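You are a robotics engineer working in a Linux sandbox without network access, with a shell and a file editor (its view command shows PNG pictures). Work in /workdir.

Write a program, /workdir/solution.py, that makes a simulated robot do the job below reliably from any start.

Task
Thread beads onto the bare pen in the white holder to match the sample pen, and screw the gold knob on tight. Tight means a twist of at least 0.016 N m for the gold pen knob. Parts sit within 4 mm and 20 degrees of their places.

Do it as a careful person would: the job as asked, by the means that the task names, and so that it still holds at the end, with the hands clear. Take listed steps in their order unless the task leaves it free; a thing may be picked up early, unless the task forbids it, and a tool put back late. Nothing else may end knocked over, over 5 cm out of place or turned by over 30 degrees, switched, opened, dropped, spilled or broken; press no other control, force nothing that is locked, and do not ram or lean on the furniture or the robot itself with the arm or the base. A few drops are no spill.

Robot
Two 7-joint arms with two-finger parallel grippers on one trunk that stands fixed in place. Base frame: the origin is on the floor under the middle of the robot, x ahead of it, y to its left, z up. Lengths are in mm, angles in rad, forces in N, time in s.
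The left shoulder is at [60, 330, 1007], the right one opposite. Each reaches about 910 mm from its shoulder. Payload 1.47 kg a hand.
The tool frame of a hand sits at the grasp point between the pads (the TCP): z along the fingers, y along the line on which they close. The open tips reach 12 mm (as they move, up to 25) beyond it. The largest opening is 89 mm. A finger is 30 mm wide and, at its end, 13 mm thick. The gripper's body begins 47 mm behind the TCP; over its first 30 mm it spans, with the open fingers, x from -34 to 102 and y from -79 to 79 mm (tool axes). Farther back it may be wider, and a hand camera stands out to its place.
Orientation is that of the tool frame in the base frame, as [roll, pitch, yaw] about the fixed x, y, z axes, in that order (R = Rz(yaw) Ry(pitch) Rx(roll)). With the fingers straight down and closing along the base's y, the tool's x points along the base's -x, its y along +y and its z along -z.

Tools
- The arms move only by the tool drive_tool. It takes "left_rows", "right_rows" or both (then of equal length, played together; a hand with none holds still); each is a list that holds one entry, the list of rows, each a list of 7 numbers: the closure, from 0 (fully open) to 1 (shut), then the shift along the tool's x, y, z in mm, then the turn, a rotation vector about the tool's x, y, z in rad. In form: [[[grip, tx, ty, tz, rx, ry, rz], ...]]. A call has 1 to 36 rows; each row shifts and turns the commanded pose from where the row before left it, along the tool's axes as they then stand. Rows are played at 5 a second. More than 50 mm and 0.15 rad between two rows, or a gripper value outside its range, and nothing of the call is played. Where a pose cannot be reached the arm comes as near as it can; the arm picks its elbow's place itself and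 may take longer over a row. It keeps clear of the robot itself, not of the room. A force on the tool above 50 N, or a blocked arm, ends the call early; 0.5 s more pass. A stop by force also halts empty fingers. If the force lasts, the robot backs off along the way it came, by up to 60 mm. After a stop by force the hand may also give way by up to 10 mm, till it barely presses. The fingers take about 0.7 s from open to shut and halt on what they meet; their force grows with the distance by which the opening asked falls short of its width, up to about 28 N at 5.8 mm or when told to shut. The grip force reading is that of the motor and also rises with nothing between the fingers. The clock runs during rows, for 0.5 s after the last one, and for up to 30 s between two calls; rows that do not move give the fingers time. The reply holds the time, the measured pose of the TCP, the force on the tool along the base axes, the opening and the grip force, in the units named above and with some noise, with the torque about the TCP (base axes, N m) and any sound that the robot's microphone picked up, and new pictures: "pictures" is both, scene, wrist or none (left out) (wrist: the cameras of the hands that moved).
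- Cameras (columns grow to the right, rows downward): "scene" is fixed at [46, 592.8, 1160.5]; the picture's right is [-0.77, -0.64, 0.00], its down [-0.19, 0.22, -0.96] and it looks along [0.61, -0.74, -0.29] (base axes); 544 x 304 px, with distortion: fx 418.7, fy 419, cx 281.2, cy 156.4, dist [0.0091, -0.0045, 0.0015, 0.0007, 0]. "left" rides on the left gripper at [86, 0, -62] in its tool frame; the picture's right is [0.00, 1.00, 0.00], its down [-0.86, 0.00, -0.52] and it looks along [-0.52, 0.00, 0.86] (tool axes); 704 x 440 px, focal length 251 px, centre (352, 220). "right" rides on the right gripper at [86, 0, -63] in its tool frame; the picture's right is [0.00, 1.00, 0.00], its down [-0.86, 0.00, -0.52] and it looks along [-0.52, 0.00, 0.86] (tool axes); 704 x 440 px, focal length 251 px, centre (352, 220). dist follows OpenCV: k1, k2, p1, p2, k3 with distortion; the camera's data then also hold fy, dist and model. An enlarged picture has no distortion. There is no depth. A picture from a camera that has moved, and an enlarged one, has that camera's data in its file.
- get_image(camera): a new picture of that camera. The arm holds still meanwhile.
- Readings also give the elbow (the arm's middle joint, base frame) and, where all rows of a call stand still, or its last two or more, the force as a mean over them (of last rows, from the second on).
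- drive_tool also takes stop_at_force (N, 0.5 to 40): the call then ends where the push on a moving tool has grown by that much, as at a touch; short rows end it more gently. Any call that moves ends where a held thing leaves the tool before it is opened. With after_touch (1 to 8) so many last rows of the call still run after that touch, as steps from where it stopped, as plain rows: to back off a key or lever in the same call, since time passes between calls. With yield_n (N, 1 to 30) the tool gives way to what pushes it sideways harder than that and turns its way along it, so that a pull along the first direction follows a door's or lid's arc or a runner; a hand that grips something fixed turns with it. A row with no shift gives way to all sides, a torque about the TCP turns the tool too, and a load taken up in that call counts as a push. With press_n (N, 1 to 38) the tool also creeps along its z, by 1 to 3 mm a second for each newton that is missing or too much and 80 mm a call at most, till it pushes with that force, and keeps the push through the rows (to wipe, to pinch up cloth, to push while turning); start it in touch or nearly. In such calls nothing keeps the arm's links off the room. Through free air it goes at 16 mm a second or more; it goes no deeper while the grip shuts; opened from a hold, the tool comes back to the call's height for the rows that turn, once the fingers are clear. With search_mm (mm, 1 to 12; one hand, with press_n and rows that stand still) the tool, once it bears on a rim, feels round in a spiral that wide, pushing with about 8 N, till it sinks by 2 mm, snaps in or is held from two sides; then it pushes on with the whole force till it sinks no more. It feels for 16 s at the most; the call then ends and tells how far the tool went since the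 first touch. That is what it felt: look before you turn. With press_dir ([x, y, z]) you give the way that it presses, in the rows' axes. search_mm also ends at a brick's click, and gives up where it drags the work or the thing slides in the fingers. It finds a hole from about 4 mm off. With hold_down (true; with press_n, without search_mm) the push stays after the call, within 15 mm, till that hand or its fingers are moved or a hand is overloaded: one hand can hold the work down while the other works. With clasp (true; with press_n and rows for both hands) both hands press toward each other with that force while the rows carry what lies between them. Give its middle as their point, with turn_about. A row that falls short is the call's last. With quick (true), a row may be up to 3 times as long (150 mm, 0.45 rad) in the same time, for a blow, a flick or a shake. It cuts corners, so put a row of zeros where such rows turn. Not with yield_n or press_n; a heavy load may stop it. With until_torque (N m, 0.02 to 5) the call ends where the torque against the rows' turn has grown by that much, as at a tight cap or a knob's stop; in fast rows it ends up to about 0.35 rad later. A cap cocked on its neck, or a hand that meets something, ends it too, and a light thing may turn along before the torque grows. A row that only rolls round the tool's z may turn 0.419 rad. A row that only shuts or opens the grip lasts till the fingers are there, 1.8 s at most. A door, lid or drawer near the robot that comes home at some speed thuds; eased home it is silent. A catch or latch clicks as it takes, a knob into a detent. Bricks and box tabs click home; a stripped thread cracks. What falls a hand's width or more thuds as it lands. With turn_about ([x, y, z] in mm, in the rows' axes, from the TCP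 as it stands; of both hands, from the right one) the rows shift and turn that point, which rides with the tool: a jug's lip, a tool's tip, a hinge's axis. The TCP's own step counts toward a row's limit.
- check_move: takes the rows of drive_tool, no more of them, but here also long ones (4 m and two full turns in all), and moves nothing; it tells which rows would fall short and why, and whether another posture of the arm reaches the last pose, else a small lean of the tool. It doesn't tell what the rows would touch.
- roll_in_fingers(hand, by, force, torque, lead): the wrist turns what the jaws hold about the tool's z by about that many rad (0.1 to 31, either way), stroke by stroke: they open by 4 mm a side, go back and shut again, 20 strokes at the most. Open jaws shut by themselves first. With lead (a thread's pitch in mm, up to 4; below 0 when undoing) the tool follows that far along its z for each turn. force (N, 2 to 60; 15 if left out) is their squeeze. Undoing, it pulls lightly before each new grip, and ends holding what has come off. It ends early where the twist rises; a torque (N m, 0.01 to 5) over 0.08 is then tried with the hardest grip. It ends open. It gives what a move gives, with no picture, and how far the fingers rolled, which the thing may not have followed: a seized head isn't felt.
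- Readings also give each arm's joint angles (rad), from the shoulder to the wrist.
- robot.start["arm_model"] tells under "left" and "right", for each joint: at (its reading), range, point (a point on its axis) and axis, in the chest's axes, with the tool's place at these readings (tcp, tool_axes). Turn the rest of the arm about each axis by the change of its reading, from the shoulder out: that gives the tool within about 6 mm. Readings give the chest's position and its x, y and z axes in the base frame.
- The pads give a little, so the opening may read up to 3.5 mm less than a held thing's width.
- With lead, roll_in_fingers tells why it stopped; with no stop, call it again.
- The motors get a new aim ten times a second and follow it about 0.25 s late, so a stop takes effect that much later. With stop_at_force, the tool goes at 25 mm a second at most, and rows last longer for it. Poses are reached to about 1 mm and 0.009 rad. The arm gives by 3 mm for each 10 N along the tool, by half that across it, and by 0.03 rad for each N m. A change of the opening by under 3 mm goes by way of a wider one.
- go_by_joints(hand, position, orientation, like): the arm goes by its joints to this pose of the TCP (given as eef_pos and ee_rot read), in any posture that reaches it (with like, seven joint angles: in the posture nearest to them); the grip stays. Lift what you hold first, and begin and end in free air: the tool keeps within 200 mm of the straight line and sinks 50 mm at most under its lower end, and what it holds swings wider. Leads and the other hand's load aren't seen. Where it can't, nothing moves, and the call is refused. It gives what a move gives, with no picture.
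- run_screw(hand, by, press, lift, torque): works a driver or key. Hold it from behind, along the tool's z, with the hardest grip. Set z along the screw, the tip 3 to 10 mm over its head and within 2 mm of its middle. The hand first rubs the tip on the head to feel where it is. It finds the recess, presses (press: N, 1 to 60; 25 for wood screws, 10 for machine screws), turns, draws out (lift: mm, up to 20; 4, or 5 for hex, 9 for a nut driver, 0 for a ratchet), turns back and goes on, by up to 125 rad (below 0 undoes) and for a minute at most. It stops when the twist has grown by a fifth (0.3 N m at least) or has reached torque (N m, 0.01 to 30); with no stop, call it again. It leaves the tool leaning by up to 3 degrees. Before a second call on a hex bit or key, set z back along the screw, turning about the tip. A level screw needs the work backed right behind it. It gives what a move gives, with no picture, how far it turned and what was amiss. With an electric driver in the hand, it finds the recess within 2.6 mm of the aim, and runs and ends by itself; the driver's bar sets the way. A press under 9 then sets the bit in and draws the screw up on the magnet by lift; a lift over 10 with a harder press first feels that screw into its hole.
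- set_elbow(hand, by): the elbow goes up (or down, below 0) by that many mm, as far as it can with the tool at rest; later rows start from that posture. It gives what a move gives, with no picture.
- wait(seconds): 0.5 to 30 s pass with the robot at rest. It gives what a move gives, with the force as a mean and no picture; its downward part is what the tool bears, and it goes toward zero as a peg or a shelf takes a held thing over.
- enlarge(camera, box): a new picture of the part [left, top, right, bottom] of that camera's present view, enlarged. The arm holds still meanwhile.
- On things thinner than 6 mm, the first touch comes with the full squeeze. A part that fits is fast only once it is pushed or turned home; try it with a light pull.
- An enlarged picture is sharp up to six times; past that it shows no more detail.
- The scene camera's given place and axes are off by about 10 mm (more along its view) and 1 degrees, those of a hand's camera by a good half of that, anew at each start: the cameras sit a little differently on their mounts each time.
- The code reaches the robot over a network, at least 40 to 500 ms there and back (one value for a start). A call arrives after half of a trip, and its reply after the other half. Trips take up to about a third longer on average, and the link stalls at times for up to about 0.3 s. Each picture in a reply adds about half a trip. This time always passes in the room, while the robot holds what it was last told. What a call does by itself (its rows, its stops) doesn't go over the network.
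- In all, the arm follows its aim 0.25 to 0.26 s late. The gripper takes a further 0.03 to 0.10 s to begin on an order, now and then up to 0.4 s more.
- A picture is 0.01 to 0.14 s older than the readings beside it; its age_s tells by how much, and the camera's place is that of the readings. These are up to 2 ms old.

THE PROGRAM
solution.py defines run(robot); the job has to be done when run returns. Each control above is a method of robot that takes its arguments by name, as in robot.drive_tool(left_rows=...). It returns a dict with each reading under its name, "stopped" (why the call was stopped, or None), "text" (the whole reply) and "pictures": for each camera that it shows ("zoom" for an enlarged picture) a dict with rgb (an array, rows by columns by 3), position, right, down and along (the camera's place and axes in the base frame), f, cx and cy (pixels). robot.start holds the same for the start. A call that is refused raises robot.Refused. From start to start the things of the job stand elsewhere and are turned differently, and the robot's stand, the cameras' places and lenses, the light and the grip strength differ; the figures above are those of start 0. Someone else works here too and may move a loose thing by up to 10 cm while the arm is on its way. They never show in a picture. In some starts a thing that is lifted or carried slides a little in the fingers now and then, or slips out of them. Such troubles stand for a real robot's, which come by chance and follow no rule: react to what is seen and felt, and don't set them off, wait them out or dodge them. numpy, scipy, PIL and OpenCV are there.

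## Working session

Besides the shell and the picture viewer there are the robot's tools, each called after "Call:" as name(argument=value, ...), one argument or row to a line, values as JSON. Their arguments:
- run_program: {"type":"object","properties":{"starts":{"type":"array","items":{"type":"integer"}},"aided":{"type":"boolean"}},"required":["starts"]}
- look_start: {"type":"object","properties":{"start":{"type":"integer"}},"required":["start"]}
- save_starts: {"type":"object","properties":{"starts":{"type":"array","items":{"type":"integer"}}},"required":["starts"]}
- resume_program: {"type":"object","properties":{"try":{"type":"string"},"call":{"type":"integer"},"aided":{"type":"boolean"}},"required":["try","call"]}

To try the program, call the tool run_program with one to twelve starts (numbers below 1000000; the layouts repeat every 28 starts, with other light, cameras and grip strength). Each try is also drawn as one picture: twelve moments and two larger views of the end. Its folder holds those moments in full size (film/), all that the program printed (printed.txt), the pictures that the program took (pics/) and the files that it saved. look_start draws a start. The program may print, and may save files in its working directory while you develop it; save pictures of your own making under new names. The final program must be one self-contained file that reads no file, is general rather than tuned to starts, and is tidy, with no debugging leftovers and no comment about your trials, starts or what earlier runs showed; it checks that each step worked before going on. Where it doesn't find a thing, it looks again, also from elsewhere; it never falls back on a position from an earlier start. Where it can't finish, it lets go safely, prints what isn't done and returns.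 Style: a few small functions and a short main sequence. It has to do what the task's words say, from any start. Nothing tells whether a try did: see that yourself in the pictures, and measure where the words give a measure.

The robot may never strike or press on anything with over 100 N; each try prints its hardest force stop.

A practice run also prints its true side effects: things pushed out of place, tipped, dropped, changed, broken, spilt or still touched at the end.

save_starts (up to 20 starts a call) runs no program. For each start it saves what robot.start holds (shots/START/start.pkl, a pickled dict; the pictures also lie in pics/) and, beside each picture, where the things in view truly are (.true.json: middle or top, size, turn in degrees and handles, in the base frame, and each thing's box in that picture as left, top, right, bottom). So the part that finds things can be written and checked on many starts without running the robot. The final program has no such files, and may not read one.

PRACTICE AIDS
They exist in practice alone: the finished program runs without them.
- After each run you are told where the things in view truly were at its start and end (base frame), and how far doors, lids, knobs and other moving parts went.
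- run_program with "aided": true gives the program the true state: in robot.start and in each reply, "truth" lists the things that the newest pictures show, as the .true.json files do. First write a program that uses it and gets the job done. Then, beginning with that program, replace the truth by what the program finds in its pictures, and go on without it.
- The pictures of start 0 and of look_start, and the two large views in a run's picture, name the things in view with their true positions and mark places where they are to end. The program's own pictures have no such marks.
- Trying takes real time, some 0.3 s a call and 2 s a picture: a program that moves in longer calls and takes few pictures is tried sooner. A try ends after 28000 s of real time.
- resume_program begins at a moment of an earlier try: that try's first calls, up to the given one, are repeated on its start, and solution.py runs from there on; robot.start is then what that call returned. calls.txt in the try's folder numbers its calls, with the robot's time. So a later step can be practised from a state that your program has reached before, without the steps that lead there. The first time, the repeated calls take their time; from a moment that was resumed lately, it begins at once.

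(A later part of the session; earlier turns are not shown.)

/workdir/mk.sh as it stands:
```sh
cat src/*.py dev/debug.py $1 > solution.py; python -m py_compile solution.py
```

Call:
resume_program(
  try="043_start206",
  call=343,
  aided=true,
)

```text
start 206: the program ran to its end; ended at 1093 s after 250 calls; force stops 0; side effects: none; picture: runs/045_start206/film.png
truly, at the start (base frame, mm): bare pen stand middle [731.0, 20.0, 841.0], turned -89.0 degrees; blue hexagon bead middle [697.0, 182.0, 763.0], turned 67.0 degrees; white round bead middle [511.0, -122.0, 764.0], turned 66.0 degrees; purple flower bead middle [567.0, 314.0, 754.0], turned 41.0 degrees; green cube bead middle [662.0, 259.0, 756.0], turned -40.0 degrees; red barrel bead middle [557.0, 1.0, 764.0], turned -22.0 degrees; yellow star bead middle [491.0, 26.0, 754.0], turned 175.0 degrees; pink round bead middle [613.0, 256.0, 757.0], turned 107.0 degrees; gold pen knob middle [596.0, -98.0, 766.0], turned -32.0 degrees; black round bead middle [551.0, 138.0, 765.0], turned -67.0 degrees; finished sample pen middle [662.0, -95.0, 849.0], turned -90.0 degrees; orange cube bead middle [612.0, 88.0, 764.0], turned 25.0 degrees
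truly, at the end (base frame, mm): bare pen stand middle [734.0, 8.0, 841.0], turned -87.0 degrees; blue hexagon bead middle [735.0, 8.0, 844.0], turned 68.0 degrees; white round bead middle [737.0, 8.0, 855.0], turned 47.0 degrees; purple flower bead middle [740.0, 7.0, 866.0], turned 3.0 degrees; green cube bead middle [742.0, 8.0, 876.0], turned -100.0 degrees; red barrel bead middle [744.0, 8.0, 889.0], turned 35.0 degrees; yellow star bead middle [746.0, 9.0, 900.0], turned -156.0 degrees; pink round bead middle [748.0, 8.0, 911.0], turned 58.0 degrees; gold pen knob middle [750.0, 8.0, 928.0], turned -32.0 degrees
truly, parts that move: top left drawer slides from 0 (shut) to 360 (open) mm: 0 at the start, 0 to 0 on the way, 0 at the end; middle left drawer slides from 0 (shut) to 360 (open) mm: 0 at the start, 0 to 0 on the way, 0 at the end
```

```bash
cd /workdir && cut -c1-170 runs/045_start206/debug.txt | grep -v "track\|width" | head -70; cat t49.py
```

```text
[8 564s]    load 0.12
[9 568s]    stopped stopped in row 19 (left hand): the force on the tool changed by as muc [0.9 0.6 0.5] [ 0.11 -0.06 -0.01]
[9 568s] knob depth 6.43
[11 572s]    stopped stopped in row 8 (left hand): the force on the tool changed by as much [ 0.  -0.5 -2.1] [ 0.04 -0.08  0.01]
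[11 572s] caught True 0.12
[14 576s] SURVEY {'pens': True}
[30 599s]   find_board -> [612.5  36.  758. ] ax[0. 0. 1.] 
[47 629s]   find_board -> [611.   34.5 758. ] ax[0. 0. 1.] 
[47 629s]   find_board -> [611.  36. 758.] ax[0. 0. 1.] 
[47 629s]   find_pens -> [717.28  18.59 758.07] ax[0.21 0.   0.98] [663.62 -95.   757.56] ax[-0. -0.  1.] 
[47 629s]   spots {} [array([ 8.99, -1.34,  1.7 , -1.56,  0.14,  0.58]), array([-0.09, -5.08,  0.03,  0.58, -0.8 ,  1.71])]
[47 629s] strokes 28.35 left 1.57 60.00
[57 656s]    posture left [ 1.25  1.2  -1.24  1.27  0.48  0.68  0.77] z 943.70
[58 657s] stroke turned 0.00 along -0.01 to_go 36.19 askew -0.01 free True firm 0 shift 0.37
[64 673s] stroke turned 1.57 along 0.00 to_go 34.62 askew -0.01 free True firm 0 shift 0.19
[71 691s] stroke turned 1.57 along -0.02 to_go 33.03 askew -0.03 free True firm 0 shift 1.61
[78 708s] stroke turned 1.57 along -0.00 to_go 31.45 askew -0.03 free True firm 0 shift 2.12
[85 725s] stroke turned 1.57 along 0.00 to_go 29.88 askew -0.03 free True firm 0 shift 2.41
[92 742s] stroke turned 1.57 along 0.00 to_go 28.31 askew -0.03 free True firm 0 shift 2.65
[99 758s] stroke turned 1.57 along 0.00 to_go 26.74 askew -0.03 free True firm 0 shift 3.39
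[106 775s] stroke turned 1.57 along -0.00 to_go 25.17 askew -0.03 free True firm 0 shift 3.70
[113 790s] stroke turned 1.57 along -0.00 to_go 23.60 askew -0.03 free True firm 0 shift 4.04
[120 806s] stroke turned 1.57 along -0.00 to_go 22.03 askew -0.03 free True firm 0 shift 4.60
[127 822s] stroke turned 1.57 along 0.00 to_go 20.46 askew -0.03 free True firm 0 shift 4.79
[134 838s] stroke turned 1.57 along -0.00 to_go 18.89 askew -0.03 free True firm 0 shift 5.28
[141 855s] stroke turned 1.57 along 0.00 to_go 17.32 askew -0.03 free True firm 0 shift 5.54
[148 872s] stroke turned 1.58 along 0.00 to_go 15.74 askew -0.03 free True firm 0 shift 5.91
[155 889s] stroke turned 1.57 along -0.00 to_go 14.16 askew -0.03 free True firm 0 shift 6.31
[162 905s] stroke turned 1.57 along 0.00 to_go 12.60 askew -0.03 free True firm 0 shift 6.81
[169 922s] stroke turned 1.57 along 0.00 to_go 11.03 askew -0.03 free True firm 0 shift 7.24
[176 938s] stroke turned 1.57 along -0.00 to_go 9.45 askew -0.03 free True firm 0 shift 7.56
[183 956s] stroke turned 1.58 along -0.00 to_go 7.88 askew -0.03 free True firm 0 shift 7.81
[190 972s] stroke turned 1.58 along -0.00 to_go 6.30 askew -0.03 free True firm 0 shift 8.08
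[197 988s] stroke turned 1.58 along 0.00 to_go 4.73 askew -0.03 free True firm 0 shift 8.35
[204 1004s] stroke turned 1.57 along -0.00 to_go 3.16 askew -0.03 free True firm 0 shift 8.93
[211 1021s] stroke turned 1.58 along 0.00 to_go 1.58 askew -0.03 free True firm 0 shift 9.68
[218 1039s] stroke turned 1.58 along -0.00 to_go 0.00 askew -0.03 free True firm 0 shift 9.97
[219 1046s]    stopped stopped in row 20 (left hand): the torque grew by the amount asked; th [0.7 0.9 0.8] [ 0.06 -0.03 -0.02]
[225 1053s] stroke turned 0.52 along -0.00 to_go -0.52 askew -0.03 free False firm 1 shift 10.74
[226 1058s]    posture left [ 1.23  0.99 -1.01  1.49  0.54  0.32  0.4 ] z 943.00
[231 1064s]    posture left [ 1.25  1.21 -1.23  1.24  0.45  0.69  0.81] z 942.60
[232 1065s] stroke turned 0.30 along 0.00 to_go -0.82 askew -0.03 free True firm 0 shift 11.58
[233 1070s]    stopped stopped in row 12 (left hand): the torque grew by the amount asked; th [0.3 0.3 1.2] [ 0.   -0.02 -0.01]
[233 1070s]    posture left [ 1.25  1.03 -1.05  1.48  0.56  0.34  0.43] z 942.70
[238 1075s]    posture left [ 1.26  1.22 -1.24  1.25  0.48  0.69  0.8 ] z 944.30
[239 1077s] stroke turned 0.27 along 0.00 to_go -1.09 askew -0.03 free False firm 1 shift 12.10
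[240 1078s]    stopped stopped in row 4 (left hand): the torque grew by the amount asked; the [-0.8  0.1  0.6] [ 0.02 -0.03 -0.01]
[245 1084s] stroke turned 0.03 along -0.00 to_go -1.12 askew -0.03 free False firm 2 shift 12.22
[248 1088s]    posture left [ 1.18  1.13 -1.26  1.07  0.41  0.86  0.77] z 1026.10
[250 1093s] END
import glob,re,sys
for r in sorted(glob.glob(f'runs/{sys.argv[1]}_*')):
    T=open(r+'/debug.txt').read().split('\n')
    st=[re.findall(r'turned (\S+) along (\S+) to_go (\S+) askew (\S+) free (\S+)',l)[0] for l in T if ' stroke ' in l]
    ev=lambda w:sum(w in l for l in T)
    miss=sum(1 for l in T if ' depth ' in l and 'knob' not in l and float(l.split()[3])<7)
    print(r[5:].replace('start',''),'surv',ev('SURVEY'),'thud',ev('thud'),'left',ev('the held'),'miss',miss,'OFF',ev('OFF'),'REF',ev('REFUSED'),'grips',ev('at_rest')//2,'caught',ev('caught'),'|',' '.join(f"{a}/{b}@{c}{'S' if e=='False' else ''}" for a,b,c,d,e in st[-3:]),'askew',st[-1][3] if st else '')
```

```bash
cd /workdir && sh mk.sh && tail -5 solution.py
```

```text
_run = run
def run(robot):
    try: _run(_Robot(robot))
    except Exception: note(traceback.format_exc()); print(traceback.format_exc()[-600:])
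    note('END'); pickle.dump(_LOG, open('log.pkl', 'wb'))
```

Call:
run_program(
  starts=[212,213,214,215,216,217,218,219,220,221,222,223],
)

```text
start 212: the program ran to its end; ended at 696 s after 439 calls; force stops 0; side effects: none; picture: runs/046_start212/film.png
truly, at the start (base frame, mm): bare pen stand middle [681.0, 61.0, 844.0], turned 23.0 degrees; blue hexagon bead middle [565.0, 145.0, 763.0], turned -36.0 degrees; white round bead middle [520.0, 11.0, 764.0], turned 71.0 degrees; purple flower bead middle [676.0, 333.0, 754.0], turned 110.0 degrees; green cube bead middle [517.0, 294.0, 756.0], turned 64.0 degrees; red barrel bead middle [644.0, 174.0, 764.0], turned 156.0 degrees; yellow star bead middle [510.0, -27.0, 762.0], turned -174.0 degrees; pink round bead middle [560.0, 306.0, 757.0], turned -82.0 degrees; gold pen knob middle [543.0, 46.0, 766.0], turned -65.0 degrees; black round bead middle [551.0, 188.0, 765.0], turned -67.0 degrees; orange cube bead middle [612.0, 138.0, 764.0], turned 25.0 degrees; cream bead board middle [610.0, 85.0, 754.0], turned -90.0 degrees; swatch card middle [800.0, 323.0, 751.0], turned -86.0 degrees; finished sample pen middle [662.0, -45.0, 849.0], turned -90.0 degrees
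truly, at the end (base frame, mm): bare pen stand middle [679.0, 70.0, 844.0], turned 20.0 degrees; blue hexagon bead middle [680.0, 69.0, 847.0], turned -71.0 degrees; white round bead middle [680.0, 69.0, 859.0], turned 44.0 degrees; purple flower bead middle [680.0, 69.0, 869.0], turned 51.0 degrees; green cube bead middle [680.0, 69.0, 880.0], turned 58.0 degrees; red barrel bead middle [680.0, 69.0, 893.0], turned 135.0 degrees; yellow star bead middle [680.0, 70.0, 904.0], turned -175.0 degrees; pink round bead middle [680.0, 69.0, 915.0], turned -115.0 degrees; gold pen knob middle [679.0, 70.0, 932.0], turned -63.0 degrees
truly, parts that move: top left drawer slides from 0 (shut) to 360 (open) mm: 0 at the start, 0 to 0 on the way, 0 at the end; middle left drawer slides from 0 (shut) to 360 (open) mm: 0 at the start, 0 to 0 on the way, 0 at the end

start 213: the program ran to its end; ended at 973 s after 574 calls; force stops 0; side effects: none; picture: runs/046_start213/film.png
truly, at the start (base frame, mm): bare pen stand middle [751.0, -88.0, 844.0], turned -55.0 degrees; blue hexagon bead middle [631.0, -66.0, 763.0], turned -3.0 degrees; white round bead middle [625.0, -211.0, 764.0], turned 97.0 degrees; purple flower bead middle [628.0, 151.0, 754.0], turned -53.0 degrees; green cube bead middle [591.0, 92.0, 756.0], turned -98.0 degrees; red barrel bead middle [670.0, -9.0, 764.0], turned -19.0 degrees; yellow star bead middle [597.0, -67.0, 754.0], turned -55.0 degrees; pink round bead middle [694.0, 200.0, 757.0], turned 99.0 degrees; gold pen knob middle [602.0, 5.0, 759.0], turned -28.0 degrees; black round bead middle [651.0, 38.0, 765.0], turned -67.0 degrees
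truly, at the end (base frame, mm): bare pen stand middle [763.0, -79.0, 844.0], turned -49.0 degrees; blue hexagon bead middle [764.0, -79.0, 847.0], turned -9.0 degrees; white round bead middle [763.0, -79.0, 859.0], turned 111.0 degrees; purple flower bead middle [764.0, -79.0, 869.0], turned -4.0 degrees; green cube bead middle [764.0, -79.0, 880.0], turned -73.0 degrees; red barrel bead middle [764.0, -79.0, 893.0], turned -11.0 degrees; yellow star bead middle [764.0, -80.0, 904.0], turned -2.0 degrees; pink round bead middle [764.0, -79.0, 915.0], turned 27.0 degrees; gold pen knob middle [763.0, -79.0, 932.0], turned -2.0 degrees
truly, parts that move: top left drawer slides from 0 (shut) to 360 (open) mm: 0 at the start, 0 to 0 on the way, 0 at the end; middle left drawer slides from 0 (shut) to 360 (open) mm: 0 at the start, 0 to 0 on the way, 0 at the end

start 214: the program ran to its end; ended at 641 s after 424 calls; force stops 0; side effects: none; picture: runs/046_start214/film.png
truly, at the start (base frame, mm): bare pen stand middle [675.0, -104.0, 844.0], turned 111.0 degrees; blue hexagon bead middle [701.0, 79.0, 763.0], turned 54.0 degrees; white round bead middle [754.0, -19.0, 756.0], turned 85.0 degrees; purple flower bead middle [587.0, 137.0, 754.0], turned -30.0 degrees; green cube bead middle [507.0, 158.0, 756.0], turned -72.0 degrees; red barrel bead middle [620.0, 30.0, 764.0], turned 155.0 degrees; yellow star bead middle [541.0, -136.0, 762.0], turned 144.0 degrees; pink round bead middle [650.0, 218.0, 757.0], turned 167.0 degrees; gold pen knob middle [558.0, -229.0, 766.0], turned -12.0 degrees; black round bead middle [555.0, 33.0, 765.0], turned -66.0 degrees; orange cube bead middle [616.0, -16.0, 764.0], turned 26.0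 degrees; cream bead board middle [615.0, -68.0, 754.0], turned -89.0 degrees; finished sample pen middle [670.0, -197.0, 849.0], turned -89.0 degrees
truly, at the end (base frame, mm): bare pen stand middle [673.0, -107.0, 844.0], turned 110.0 degrees; blue hexagon bead middle [673.0, -108.0, 847.0], turned 49.0 degrees; white round bead middle [673.0, -107.0, 859.0], turned 86.0 degrees; purple flower bead middle [673.0, -107.0, 869.0], turned -71.0 degrees; green cube bead middle [672.0, -107.0, 880.0], turned -74.0 degrees; red barrel bead middle [672.0, -107.0, 893.0], turned 144.0 degrees; yellow star bead middle [674.0, -107.0, 904.0], turned 130.0 degrees; pink round bead middle [673.0, -107.0, 915.0], turned 147.0 degrees; gold pen knob middle [673.0, -107.0, 932.0], turned 9.0 degrees
truly, parts that move: top left drawer slides from 0 (shut) to 360 (open) mm: 0 at the start, 0 to 0 on the way, 0 at the end; middle left drawer slides from 0 (shut) to 360 (open) mm: 0 at the start, 0 to 0 on the way, 0 at the end

start 215: the program ran to its end; ended at 929 s after 512 calls; force stops 0; side effects: none; picture: runs/046_start215/film.png
truly, at the start (base frame, mm): bare pen stand middle [792.0, 24.0, 844.0], turned -80.0 degrees; blue hexagon bead middle [692.0, 174.0, 763.0], turned -77.0 degrees; white round bead middle [619.0, 68.0, 764.0], turned 111.0 degrees; purple flower bead middle [732.0, 247.0, 754.0], turned 114.0 degrees; green cube bead middle [620.0, 188.0, 764.0], turned -126.0 degrees; red barrel bead middle [688.0, -61.0, 764.0], turned 120.0 degrees; yellow star bead middle [640.0, -74.0, 762.0], turned -50.0 degrees; pink round bead middle [778.0, 334.0, 757.0], turned -84.0 degrees; gold pen knob middle [692.0, -107.0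, 766.0], turned -72.0 degrees; black round bead middle [651.0, 138.0, 765.0], turned -67.0 degrees; finished sample pen middle [762.0, -95.0, 849.0], turned -90.0 degrees; orange cube bead middle [712.0, 88.0, 764.0], turned 25.0 degrees; cream bead board middle [710.0, 35.0, 754.0], turned -90.0 degrees
truly, at the end (base frame, mm): bare pen stand middle [785.0, 13.0, 844.0], turned -76.0 degrees; blue hexagon bead middle [786.0, 13.0, 847.0], turned -47.0 degrees; white round bead middle [786.0, 13.0, 859.0], turned 87.0 degrees; purple flower bead middle [786.0, 13.0, 869.0], turned 140.0 degrees; green cube bead middle [786.0, 13.0, 880.0], turned -154.0 degrees; red barrel bead middle [786.0, 13.0, 893.0], turned 124.0 degrees; yellow star bead middle [784.0, 13.0, 904.0], turned -77.0 degrees; pink round bead middle [785.0, 14.0, 915.0], turned -115.0 degrees; gold pen knob middle [785.0, 13.0, 932.0], turned -62.0 degrees
truly, parts that move: top left drawer slides from 0 (shut) to 360 (open) mm: 0 at the start, 0 to 0 on the way, 0 at the end; middle left drawer slides from 0 (shut) to 360 (open) mm: 0 at the start, 0 to 0 on the way, 0 at the end

start 216: the program ran to its end; ended at 1018 s after 607 calls; force stops 0; side effects: none; picture: runs/046_start216/film.png
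truly, at the start (base frame, mm): bare pen stand middle [726.0, -91.0, 844.0], turned -87.0 degrees; blue hexagon bead middle [720.0, -194.0, 763.0], turned -129.0 degrees; white round bead middle [616.0, -76.0, 756.0], turned -134.0 degrees; purple flower bead middle [719.0, 180.0, 754.0], turned 104.0 degrees; green cube bead middle [673.0, 154.0, 756.0], turned -11.0 degrees; red barrel bead middle [791.0, -62.0, 764.0], turned -95.0 degrees; yellow star bead middle [634.0, -173.0, 762.0], turned 24.0 degrees; pink round bead middle [760.0, 179.0, 757.0], turned 167.0 degrees; gold pen knob middle [660.0, -110.0, 766.0], turned -84.0 degrees
truly, at the end (base frame, mm): bare pen stand middle [724.0, -83.0, 844.0], turned -89.0 degrees; blue hexagon bead middle [723.0, -83.0, 847.0], turned -133.0 degrees; white round bead middle [723.0, -83.0, 859.0], turned 69.0 degrees; purple flower bead middle [724.0, -83.0, 869.0], turned 41.0 degrees; green cube bead middle [724.0, -82.0, 880.0], turned -42.0 degrees; red barrel bead middle [723.0, -83.0, 893.0], turned 9.0 degrees; yellow star bead middle [723.0, -84.0, 904.0], turned -12.0 degrees; pink round bead middle [723.0, -83.0, 915.0], turned -138.0 degrees; gold pen knob middle [724.0, -83.0, 932.0], turned -51.0 degrees
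truly, parts that move: top left drawer slides from 0 (shut) to 360 (open) mm: 0 at the start, 0 to 0 on the way, 0 at the end

start 217: the program ran to its end; ended at 887 s after 549 calls; force stops 0; side effects: none; picture: runs/046_start217/film.png
truly, at the start (base frame, mm): bare pen stand middle [813.0, 21.0, 844.0], turned 158.0 degrees; blue hexagon bead middle [637.0, -31.0, 763.0], turned 85.0 degrees; white round bead middle [661.0, -163.0, 756.0], turned -173.0 degrees; purple flower bead middle [603.0, 238.0, 754.0], turned 153.0 degrees; green cube bead middle [715.0, 267.0, 756.0], turned 92.0 degrees; red barrel bead middle [698.0, 15.0, 764.0], turned -105.0 degrees; yellow star bead middle [600.0, 20.0, 754.0], turned 49.0 degrees; pink round bead middle [763.0, 184.0, 765.0], turned -152.0 degrees; gold pen knob middle [638.0, 15.0, 766.0], turned -106.0 degrees; black round bead middle [651.0, 138.0, 765.0], turned -67.0 degrees; orange cube bead middle [712.0, 88.0, 764.0], turned 25.0 degrees; finished sample pen middle [762.0, -95.0, 849.0], turned -90.0 degrees
truly, at the end (base frame, mm): bare pen stand middle [811.0, 36.0, 844.0], turned 153.0 degrees; blue hexagon bead middle [811.0, 37.0, 847.0], turned 124.0 degrees; white round bead middle [810.0, 37.0, 859.0], turned -130.0 degrees; purple flower bead middle [811.0, 36.0, 869.0], turned 179.0 degrees; green cube bead middle [811.0, 36.0, 880.0], turned 159.0 degrees; red barrel bead middle [811.0, 37.0, 893.0], turned -53.0 degrees; yellow star bead middle [811.0, 35.0, 904.0], turned 10.0 degrees; pink round bead middle [811.0, 37.0, 915.0], turned -142.0 degrees; gold pen knob middle [811.0, 36.0, 932.0], turned -153.0 degrees
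truly, parts that move: top left drawer slides from 0 (shut) to 360 (open) mm: 0 at the start, 0 to 0 on the way, 0 at the end; middle left drawer slides from 0 (shut) to 360 (open) mm: 0 at the start, 0 to 0 on the way, 0 at the end

start 218: the program ran to its end; ended at 896 s after 506 calls; force stops 0; side effects: none; picture: runs/046_start218/film.png
truly, at the start (base frame, mm): bare pen stand middle [771.0, -37.0, 844.0], turned -131.0 degrees; blue hexagon bead middle [622.0, 123.0, 763.0], turned 38.0 degrees; white round bead middle [619.0, -82.0, 764.0], turned 72.0 degrees; purple flower bead middle [592.0, 133.0, 754.0], turned 32.0 degrees; green cube bead middle [653.0, 194.0, 756.0], turned -52.0 degrees; red barrel bead middle [690.0, -60.0, 764.0], turned 120.0 degrees; yellow star bead middle [584.0, 20.0, 754.0], turned 72.0 degrees; pink round bead middle [635.0, 230.0, 757.0], turned 16.0 degrees; gold pen knob middle [661.0, -244.0, 759.0], turned -124.0 degrees; black round bead middle [651.0, 88.0, 765.0], turned -67.0 degrees; orange cube bead middle [712.0, 38.0, 764.0], turned 25.0 degrees; cream bead board middle [710.0, -15.0, 754.0], turned -90.0 degrees
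truly, at the end (base frame, mm): bare pen stand middle [787.0, -34.0, 844.0], turned -125.0 degrees; blue hexagon bead middle [788.0, -34.0, 847.0], turned 45.0 degrees; white round bead middle [788.0, -34.0, 859.0], turned 67.0 degrees; purple flower bead middle [787.0, -34.0, 869.0], turned 51.0 degrees; green cube bead middle [788.0, -35.0, 880.0], turned -82.0 degrees; red barrel bead middle [787.0, -34.0, 893.0], turned 98.0 degrees; yellow star bead middle [789.0, -35.0, 904.0], turned 95.0 degrees; pink round bead middle [788.0, -35.0, 915.0], turned -5.0 degrees; gold pen knob middle [787.0, -34.0, 932.0], turned -96.0 degrees
truly, parts that move: top left drawer slides from 0 (shut) to 360 (open) mm: 0 at the start, 0 to 0 on the way, 0 at the end

start 219: the program ran to its end; ended at 716 s after 462 calls; force stops 0; side effects: none; picture: runs/046_start219/film.png
truly, at the start (base frame, mm): bare pen stand middle [622.0, -3.0, 844.0], turned -12.0 degrees; blue hexagon bead middle [537.0, 21.0, 763.0], turned 159.0 degrees; white round bead middle [436.0, -8.0, 756.0], turned -92.0 degrees; purple flower bead middle [516.0, 205.0, 762.0], turned -84.0 degrees; green cube bead middle [458.0, 249.0, 756.0], turned 160.0 degrees; red barrel bead middle [490.0, -16.0, 764.0], turned -118.0 degrees; yellow star bead middle [500.0, -173.0, 754.0], turned -56.0 degrees; pink round bead middle [581.0, 275.0, 757.0], turned -20.0 degrees; gold pen knob middle [673.0, 65.0, 766.0], turned -155.0 degrees; black round bead middle [519.0, 145.0, 765.0], turned -70.0 degrees; orange cube bead middle [577.0, 92.0, 764.0], turned 22.0 degrees; cream bead board middle [573.0, 40.0, 754.0], turned -93.0 degrees; finished sample pen middle [618.0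, -93.0, 849.0], turned -93.0 degrees; swatch card middle [750.0, 273.0, 751.0], turned -86.0 degrees
truly, at the end (base frame, mm): bare pen stand middle [622.0, -2.0, 844.0], turned -13.0 degrees; blue hexagon bead middle [621.0, -1.0, 847.0], turned 175.0 degrees; white round bead middle [622.0, -2.0, 859.0], turned -107.0 degrees; purple flower bead middle [622.0, -1.0, 869.0], turned -145.0 degrees; green cube bead middle [622.0, -2.0, 880.0], turned 144.0 degrees; red barrel bead middle [622.0, -2.0, 893.0], turned -143.0 degrees; yellow star bead middle [621.0, -2.0, 904.0], turned -70.0 degrees; pink round bead middle [622.0, -1.0, 915.0], turned -64.0 degrees; gold pen knob middle [622.0, -2.0, 932.0], turned -135.0 degrees
truly, parts that move: top left drawer slides from 0 (shut) to 360 (open) mm: 0 at the start, 0 to 0 on the way, 0 at the end; middle left drawer slides from 0 (shut) to 360 (open) mm: 0 at the start, 0 to 0 on the way, 0 at the end

start 220: the program ran to its end; ended at 821 s after 526 calls; force stops 0; side effects: none; picture: runs/046_start220/film.png
truly, at the start (base frame, mm): bare pen stand middle [701.0, -89.0, 844.0], turned 168.0 degrees; blue hexagon bead middle [534.0, -131.0, 763.0], turned 75.0 degrees; white round bead middle [493.0, -123.0, 756.0], turned -176.0 degrees; purple flower bead middle [610.0, 237.0, 754.0], turned -115.0 degrees; green cube bead middle [607.0, 168.0, 756.0], turned 176.0 degrees; red barrel bead middle [685.0, 65.0, 764.0], turned -2.0 degrees; yellow star bead middle [655.0, -276.0, 754.0], turned 173.0 degrees; pink round bead middle [483.0, 101.0, 757.0], turned 102.0 degrees; gold pen knob middle [557.0, -279.0, 758.0], turned 30.0 degrees; finished sample pen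 middle [662.0, -195.0, 849.0], turned -90.0 degrees; black round bead middle [551.0, 38.0, 765.0], turned -67.0 degrees; orange cube bead middle [612.0, -12.0, 764.0], turned 25.0 degrees; cream bead board middle [610.0, -65.0, 754.0], turned -90.0 degrees
truly, at the end (base frame, mm): bare pen stand middle [698.0, -91.0, 844.0], turned 163.0 degrees; blue hexagon bead middle [698.0, -90.0, 847.0], turned 102.0 degrees; white round bead middle [697.0, -91.0, 859.0], turned -157.0 degrees; purple flower bead middle [698.0, -90.0, 869.0], turned -126.0 degrees; green cube bead middle [697.0, -90.0, 880.0], turned 99.0 degrees; red barrel bead middle [697.0, -90.0, 893.0], turned -19.0 degrees; yellow star bead middle [698.0, -89.0, 904.0], turned 157.0 degrees; pink round bead middle [698.0, -90.0, 915.0], turned 108.0 degrees; gold pen knob middle [698.0, -91.0, 932.0], turned -170.0 degrees
truly, parts that move: top left drawer slides from 0 (shut) to 360 (open) mm: 0 at the start, 0 to 0 on the way, 0 at the end; middle left drawer slides from 0 (shut) to 360 (open) mm: 0 at the start, 0 to 0 on the way, 0 at the end

start 221: the program ran to its end; ended at 770 s after 428 calls; force stops 0; side effects: none; picture: runs/046_start221/film.png
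truly, at the start (base frame, mm): bare pen stand middle [552.0, -236.0, 844.0], turned -69.0 degrees; blue hexagon bead middle [528.0, -137.0, 763.0], turned 140.0 degrees; white round bead middle [692.0, -79.0, 764.0], turned 107.0 degrees; purple flower bead middle [583.0, 110.0, 759.0], turned 130.0 degrees; green cube bead middle [560.0, 195.0, 756.0], turned 100.0 degrees; red barrel bead middle [608.0, -57.0, 764.0], turned -116.0 degrees; yellow star bead middle [497.0, -143.0, 758.0], turned 6.0 degrees; pink round bead middle [555.0, 74.0, 765.0], turned -34.0 degrees; gold pen knob middle [530.0, -75.0, 766.0], turned 38.0 degrees; finished sample pen middle [652.0, -210.0, 849.0], turned -96.0 degrees; black round bead middle [565.0, 32.0, 765.0], turned -73.0 degrees; orange cube bead middle [620.0, -24.0, 764.0], turned 19.0 degrees; cream bead board middle [613.0, -76.0, 754.0], turned -96.0 degrees
truly, at the end (base frame, mm): bare pen stand middle [554.0, -233.0, 844.0], turned -72.0 degrees; blue hexagon bead middle [555.0, -233.0, 847.0], turned 163.0 degrees; white round bead middle [555.0, -233.0, 859.0], turned 95.0 degrees; purple flower bead middle [554.0, -232.0, 869.0], turned 94.0 degrees; green cube bead middle [555.0, -232.0, 880.0], turned 96.0 degrees; red barrel bead middle [555.0, -232.0, 893.0], turned -153.0 degrees; yellow star bead middle [555.0, -233.0, 904.0], turned 1.0 degrees; pink round bead middle [554.0, -233.0, 915.0], turned -76.0 degrees; gold pen knob middle [554.0, -233.0, 932.0], turned 22.0 degrees
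truly, parts that move: top left drawer slides from 0 (shut) to 360 (open) mm: 0 at the start, 0 to 0 on the way, 0 at the end; middle left drawer slides from 0 (shut) to 360 (open) mm: 0 at the start, 0 to 0 on the way, 0 at the end

start 222: the program ran to its end; ended at 686 s after 395 calls; force stops 0; side effects: none; picture: runs/046_start222/film.png
truly, at the start (base frame, mm): bare pen stand middle [513.0, -164.0, 844.0], turned 95.0 degrees; blue hexagon bead middle [669.0, -123.0, 763.0], turned -9.0 degrees; white round bead middle [697.0, -20.0, 764.0], turned 166.0 degrees; purple flower bead middle [520.0, 166.0, 754.0], turned 6.0 degrees; green cube bead middle [624.0, 146.0, 756.0], turned 56.0 degrees; red barrel bead middle [593.0, 6.0, 764.0], turned -169.0 degrees; yellow star bead middle [611.0, -69.0, 762.0], turned -89.0 degrees; pink round bead middle [572.0, 185.0, 757.0], turned 100.0 degrees; gold pen knob middle [599.0, -154.0, 766.0], turned -94.0 degrees; black round bead middle [553.0, 28.0, 765.0], turned -70.0 degrees; orange cube bead middle [611.0, -25.0, 764.0], turned 22.0 degrees; finished sample pen middle [651.0, -210.0, 849.0], turned -93.0 degrees; cream bead board middle [606.0, -77.0, 754.0], turned -93.0 degrees
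truly, at the end (base frame, mm): bare pen stand middle [513.0, -163.0, 844.0], turned 97.0 degrees; blue hexagon bead middle [513.0, -163.0, 847.0], turned -23.0 degrees; white round bead middle [513.0, -163.0, 859.0], turned 174.0 degrees; purple flower bead middle [512.0, -162.0, 869.0], turned -13.0 degrees; green cube bead middle [512.0, -163.0, 880.0], turned 51.0 degrees; red barrel bead middle [512.0, -163.0, 893.0], turned -143.0 degrees; yellow star bead middle [511.0, -163.0, 904.0], turned -83.0 degrees; pink round bead middle [512.0, -163.0, 915.0], turned 69.0 degrees; gold pen knob middle [513.0, -163.0, 932.0], turned -54.0 degrees
truly, parts that move: top left drawer slides from 0 (shut) to 360 (open) mm: 0 at the start, 0 to 0 on the way, 0 at the end; middle left drawer slides from 0 (shut) to 360 (open) mm: 0 at the start, 0 to 0 on the way, 0 at the end

start 223: the program ran to its end; ended at 601 s after 402 calls; force stops 0; side effects: none; picture: runs/046_start223/film.png
truly, at the start (base frame, mm): bare pen stand middle [489.0, -276.0, 842.0], turned 103.0 degrees; blue hexagon bead middle [502.0, -32.0, 763.0], turned 23.0 degrees; white round bead middle [640.0, -141.0, 764.0], turned -128.0 degrees; purple flower bead middle [598.0, 200.0, 754.0], turned 137.0 degrees; green cube bead middle [599.0, 139.0, 756.0], turned 37.0 degrees; red barrel bead middle [486.0, -100.0, 764.0], turned 2.0 degrees; yellow star bead middle [632.0, -28.0, 762.0], turned -89.0 degrees; pink round bead middle [560.0, 133.0, 757.0], turned -178.0 degrees; gold pen knob middle [556.0, -64.0, 766.0], turned 158.0 degrees; black round bead middle [485.0, 21.0, 765.0], turned -64.0 degrees; finished sample pen middle [606.0, -206.0,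 849.0], turned -87.0 degrees; orange cube bead middle [548.0, -26.0, 764.0], turned 28.0 degrees; cream bead board middle [548.0, -79.0, 754.0], turned -87.0 degrees; swatch card middle [750.0, 173.0, 751.0], turned -86.0 degrees
truly, at the end (base frame, mm): bare pen stand middle [490.0, -306.0, 836.0], turned 107.0 degrees; blue hexagon bead middle [490.0, -306.0, 839.0], turned -31.0 degrees; white round bead middle [490.0, -306.0, 851.0], turned -148.0 degrees; purple flower bead middle [491.0, -305.0, 861.0], turned 108.0 degrees; green cube bead middle [490.0, -305.0, 872.0], turned 8.0 degrees; red barrel bead middle [490.0, -305.0, 885.0], turned -20.0 degrees; yellow star bead middle [489.0, -305.0, 896.0], turned -94.0 degrees; pink round bead middle [491.0, -306.0, 907.0], turned 147.0 degrees; gold pen knob middle [490.0, -306.0, 924.0], turned 120.0 degrees
truly, parts that move: top left drawer slides from 0 (shut) to 360 (open) mm: 0 at the start, 0 to 0 on the way, 0 at the end
```

```bash
cd /workdir && python3 t49.py 046 && grep -h -E " load |knob depth|caught" runs/046_*/debug.txt | sed -E 's/\[[0-9]+ [0-9]+s\] *//' | tr '\n' '|'; echo; cat src/a_geo.py src/b_shapes.py
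```

```text
046_212 surv 1 thud 0 left 0 miss 0 OFF 0 REF 0 grips 8 caught 1 | 0.70/-0.00@-0.73 0.43/-0.00@-1.16S 0.04/0.02@-1.18S askew 0.06
046_213 surv 2 thud 1 left 1 miss 0 OFF 0 REF 0 grips 12 caught 1 | 0.70/0.01@-0.65 0.33/0.04@-0.95S 0.06/0.04@-0.96S askew 0.38
046_214 surv 1 thud 0 left 0 miss 0 OFF 1 REF 0 grips 9 caught 1 | 0.16/-0.02@-1.53S 0.21/0.01@-1.73S 0.19/0.01@-1.91S askew 0.04
046_215 surv 1 thud 0 left 0 miss 0 OFF 0 REF 0 grips 8 caught 1 | 0.10/0.01@-0.96S 0.27/0.06@-1.16S 0.04/0.03@-1.18S askew -0.07
046_216 surv 2 thud 0 left 0 miss 2 OFF 2 REF 0 grips 13 caught 1 | 0.70/0.00@-1.39 0.06/0.01@-1.44S 0.04/0.01@-1.47S askew 0.05
046_217 surv 1 thud 0 left 0 miss 0 OFF 0 REF 0 grips 11 caught 1 | 1.39/-0.00@0.01 0.58/0.00@-0.57S 0.03/-0.00@-0.60S askew 0.09
046_218 surv 1 thud 0 left 0 miss 0 OFF 1 REF 0 grips 8 caught 1 | 0.29/0.04@-1.37 0.01/0.01@-1.37S 0.01/0.01@-1.37S askew 0.33
046_219 surv 2 thud 0 left 0 miss 0 OFF 0 REF 0 grips 8 caught 1 | 0.70/-0.00@-1.35 0.03/0.01@-1.37S 0.02/-0.00@-1.40S askew -0.00
046_220 surv 2 thud 0 left 0 miss 0 OFF 0 REF 0 grips 10 caught 1 | 0.70/-0.00@-0.69 0.65/0.01@-1.33S 0.02/0.00@-1.34S askew 0.08
046_221 surv 1 thud 0 left 0 miss 0 OFF 2 REF 2 grips 9 caught 1 | 0.70/0.03@-0.70 0.64/0.00@-1.34S 0.02/0.00@-1.36S askew 0.06
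046_222 surv 1 thud 0 left 0 miss 0 OFF 0 REF 0 grips 8 caught 1 | 0.70/0.01@-0.65 0.64/-0.01@-1.30S 0.03/0.02@-1.31S askew -0.02
046_223 surv 1 thud 0 left 0 miss 0 OFF 0 REF 0 grips 8 caught 1 | 0.19/-0.24@-1.62S 0.12/-0.04@-1.78S 0.12/0.28@-1.78S askew 0.20
load 0.36|knob depth 2.35|caught True 0.36|load 0.28|knob depth 2.50|caught True 0.28|load 0.02|knob depth 2.33|caught True 0.02|load -0.52|knob depth 2.94|load 4.40|caught True -0.52|load 0.14|knob depth 1.34|caught True 0.14|load 0.32|knob depth -1.67|load 4.04|caught True 0.32|load 0.36|knob depth 1.34|load 3.92|caught True 0.36|load 0.30|knob depth 1.50|caught True 0.30|load -0.02|knob depth 3.82|caught True -0.02|load 0.06|knob depth 1.38|caught True 0.06|load 0.30|knob depth 1.58|caught True 0.30|load 0.34|knob depth 0.74|caught True 0.34|
"""Thread beads onto the bare pen in the order of the sample pen and screw the gold knob on."""
from dataclasses import dataclass, field
from itertools import combinations, groupby, islice, product

import cv2
import numpy as np
from scipy.spatial.transform import Rotation

TABLE, BOARD = 750.0, 758.0             # heights of the table and of the bead board on it
UP = np.array([0.0, 0.0, 1.0])
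rng = np.random.default_rng(0)


class GiveUp(Exception):
    """The job cannot be carried on."""


# ---------------------------------------------------------------- geometry

def length(v):
    return np.linalg.norm(v, axis=-1)


def unit(v):
    return v / (length(v)[..., None] + 1e-12)


def rot(vector):
    return Rotation.from_rotvec(vector).as_matrix()


def rotvec(matrix):
    return Rotation.from_matrix(matrix).as_rotvec()


def angle_between(a, b):
    return length(rotvec(a @ b.T))


def turn_onto(a, b):
    """The smallest rotation that takes direction a to direction b."""
    across = np.cross(a, b)
    return rot(unit(across) * np.arctan2(length(across), a @ b))


def grid(*axes):
    """All combinations of the values on the axes, one in each row."""
    return np.stack(np.meshgrid(*axes, indexing="ij"), -1).reshape(-1, len(axes)).astype(float)


def lean(heading, tilt):
    """Hand pointing down, its camera toward the heading and its fingers leaning that way (degrees)."""
    heading, tilt = (np.radians(angle)[..., None] for angle in (heading, tilt))
    return rot(heading * UP) @ rot(tilt * [0, -1, 0]) @ np.diag([1.0, -1, -1])


@dataclass
class Pose:
    p: np.ndarray
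    R: np.ndarray = field(default_factory=lambda: np.eye(3))

    @property
    def axis(self):
        return self.R[:, 2]

    def __matmul__(self, other):
        return Pose(self.p + self.R @ other.p, self.R @ other.R)

    def inverse(self):
        return Pose(-self.R.T @ self.p, self.R.T)

    def shifted(self, by):
        return Pose(self.p + by, self.R)

    def at(self, height):
        return self.p + height * self.axis


def box_distance(points, low, high):
    return length(np.maximum(np.maximum(low - points, points - high), 0))


# ---------------------------------------------------------------- the things of the job

class Shape:
    """A mesh swept round z. The profile runs from the bottom to the top as (radius, z, follows the outline)."""

    def __init__(self, profile, outline=(1.0,) * 36, step=2.0, hollow=True):
        profile, outline = np.array(profile, float), np.array(outline)
        nodes = np.vstack([np.linspace(a, b, int(abs(b[1] - a[1]) / step) + 1, endpoint=False)
                           for a, b in zip(profile, profile[1:])] + [profile[-1]])
        ring = np.exp(2j * np.pi * np.arange(len(outline)) / len(outline))
        flat = nodes[:, :1] * (1 + nodes[:, 2:] * (outline - 1)) * ring
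        corner = np.dstack([flat.real, flat.imag, nodes[:, 1:2] + 0 * outline])
        beside = np.roll(corner, -1, 1)
        normal = unit(np.cross(beside[:-1] - corner[1:], beside[1:] - corner[:-1]))
        pairs = [(corner[1:-1], corner[:-1]), (beside[1:-1], corner[1:]),
                 (normal[:-1], normal), (normal[1:], np.roll(normal, 1, 1))]
        start, end, n1, n2 = (np.vstack([part.reshape(-1, 3) for part in pair]) for pair in pairs)
        bend = (n1 * n2).sum(1)
        convex = (bend < 0.9999) & ((np.cross(n1, n2) * (end - start)).sum(1) < 0)
        hole = hollow & (length(start[:, :2]) < 3.5) & (length(end[:, :2]) < 3.5)
        n1[hole] = n2[hole] = np.sign(start[hole, 2:]) * UP
        convex[hole] = bend[hole] < 0.8
        self.ends = np.stack([start, end], 1)[convex]
        self.sides = n1[convex], n2[convex]
        self.crease = bend[convex] < 0.8
        self.points = corner.reshape(-1, 3)
        self.height = np.ptp(profile[:, 1])
        self.radius = abs(flat).max()


def bead(rim, outline=(1.0,) * 36):
    """A bead with a countersunk hole; rim lists (radius, z) of its upper half from the waist to the top."""
    top = rim[-1][1]
    upper = [(r, z, 1) for r, z in rim] + [(3.4, top, 0), (2.3, top - 1.3, 0), (0.1, top - 1.3, 0)]
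    return Shape([(r, -z, s) for r, z, s in upper[::-1] if z] + upper, outline)


def barrel(waist, end, top):
    """A bead whose side is an arc of an ellipse."""
    return bead([(np.sqrt(waist ** 2 + (end ** 2 - waist ** 2) * k ** 2), k * top) for k in np.linspace(0, 1, 6)])


def polygon(sides, rounding):
    angle = (np.arange(48) * 2 * np.pi / 48 + np.pi / sides) % (2 * np.pi / sides) - np.pi / sides
    return np.minimum(1 / np.cos(angle), rounding)


@dataclass(eq=False)
class Kind:
    name: str
    shape: Shape
    colour: tuple       # log of red, green and blue against the grey of the table
    width: float        # between the pads
    grips: int = 36     # evenly spread directions from its x axis along which the pads can close on it
    first: float = 0.0  # angle of the first of them (degrees)


CUBE = bead([(6.4, 5.7), (5.7, 6.5)], polygon(4, 1.32))
BALL = barrel(8.4, 5.2, 7)
BEADS = [
    Kind("blue hexagon bead", bead([(7.9, 5), (7.5, 5.5)], polygon(6, 1.13)), (-0.97, -0.47, -0.06), 16, 6),
    Kind("white round bead", barrel(7.4, 4.5, 6), (0.05, 0.01, -0.06), 14),
    Kind("purple flower bead", bead([(11.2, 3.7), (10.2, 4.5)], [1, .98, .92, .83, .77, .83, .92, .98] * 6),
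         (-0.47, -0.84, -0.19), 19.5, 6, 30),
    Kind("green cube bead", CUBE, (-0.93, -0.27, -0.6), 13, 4),
    Kind("red barrel bead", barrel(7.3, 6.5, 6.5), (-0.13, -1.29, -1.28), 14),
    Kind("yellow star bead", bead([(11.6, 4), (10.9, 4.5)], [1, .92, .82, .71, .64, .71, .82, .92] * 5),
         (0.15, -0.06, -1.29), 20.5, 10),
    Kind("pink round bead", BALL, (0.03, -0.58, -0.35), 16),
    Kind("black round bead", BALL, (-1.37, -1.41, -1.42), 16),
    Kind("orange cube bead", CUBE, (-0.02, -0.65, -1.43), 13, 4),
]
KNOB = Kind("gold knob", Shape([(0.1, -7.3, 0), (2.3, -7.3, 0), (3.4, -8.5, 0), (5.8, -8.5, 0), (8, -5, 0),
                                (8, 3.9, 0), (4.5, 8.5, 0), (0.1, 8.5, 0)]), (0.01, -0.19, -0.72), 16)

# A pen's frame lies under the middle of its holder.
COLLAR_Z, TIP_Z = 83.5, 172.0           # where the first bead rests and where the rod ends
KNOB_Z = 177.0                          # the middle of the knob, half way down its thread
FULL = 178.0                            # how high beads and knob fill a finished pen
ROD_END = Shape([(1.4, -12, 0), (1.4, -1, 0), (0.7, 0, 0), (0.1, 0, 0)], hollow=False)
PAST_ROD = Shape([(1.4, 2, 0), (1.4, 10, 0)], hollow=False)
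HOLDER = [(30, 0, 1), (34.3, 0, 1), (34.3, 22.7, 1), (20.2, 22.7, 0), (20.2, 44, 0)]
BARREL = [(6.3, 44, 0), (6.3, 80, 0), (5.8, 80, 0), (5.8, COLLAR_Z, 0)]
BOARD_HALF = np.array([100, 175])


def pen_shape(filled, holder=True):
    """A pen with beads up to a height, with or without its holder."""
    beads = [(8, COLLAR_Z, 0), (8, filled, 0)] if filled > COLLAR_Z else []
    rod = [(1.4, filled, 0), (1.4, TIP_Z - 1, 0), (0.7, TIP_Z, 0)] if filled < TIP_Z else [(4, filled + 4, 0)]
    return Shape(HOLDER * holder + BARREL + beads + rod, polygon(4, 1.42)[::2], 6, False)


FINISHED_PEN = pen_shape(FULL)


def off_board(board, points, rim=0):
    """How far outside the board's outline, less a rim, the points lie."""
    return box_distance(((points - board.p) @ board.R)[..., :2], rim - BOARD_HALF, BOARD_HALF - rim)


def pen_balls(pen, filled=TIP_Z + 10):
    """Balls (x, y, z, radius) that cover a pen with beads up to a height, and its holder with the thumb screw."""
    rim = np.linspace(-31, 31, 11)
    balls = np.vstack([grid(rim, [-31, 31], [19.4], [4]), grid([-31, 31], rim, [19.4], [4]), [0, 0, 30, 24],
                       grid([-26, 26], [0], [33], [7]), grid([0], [-26, 26], [33], [7]),
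                       grid([0], [0], range(50, 84, 6), [7]), grid([0], [0], np.arange(92, filled, 7), [12]),
                       grid([0], [0], np.arange(TIP_Z - 2, filled, -5), [3])])
    return np.c_[pen.p + balls[:, :3] @ pen.R.T, balls[:, 3]]
```

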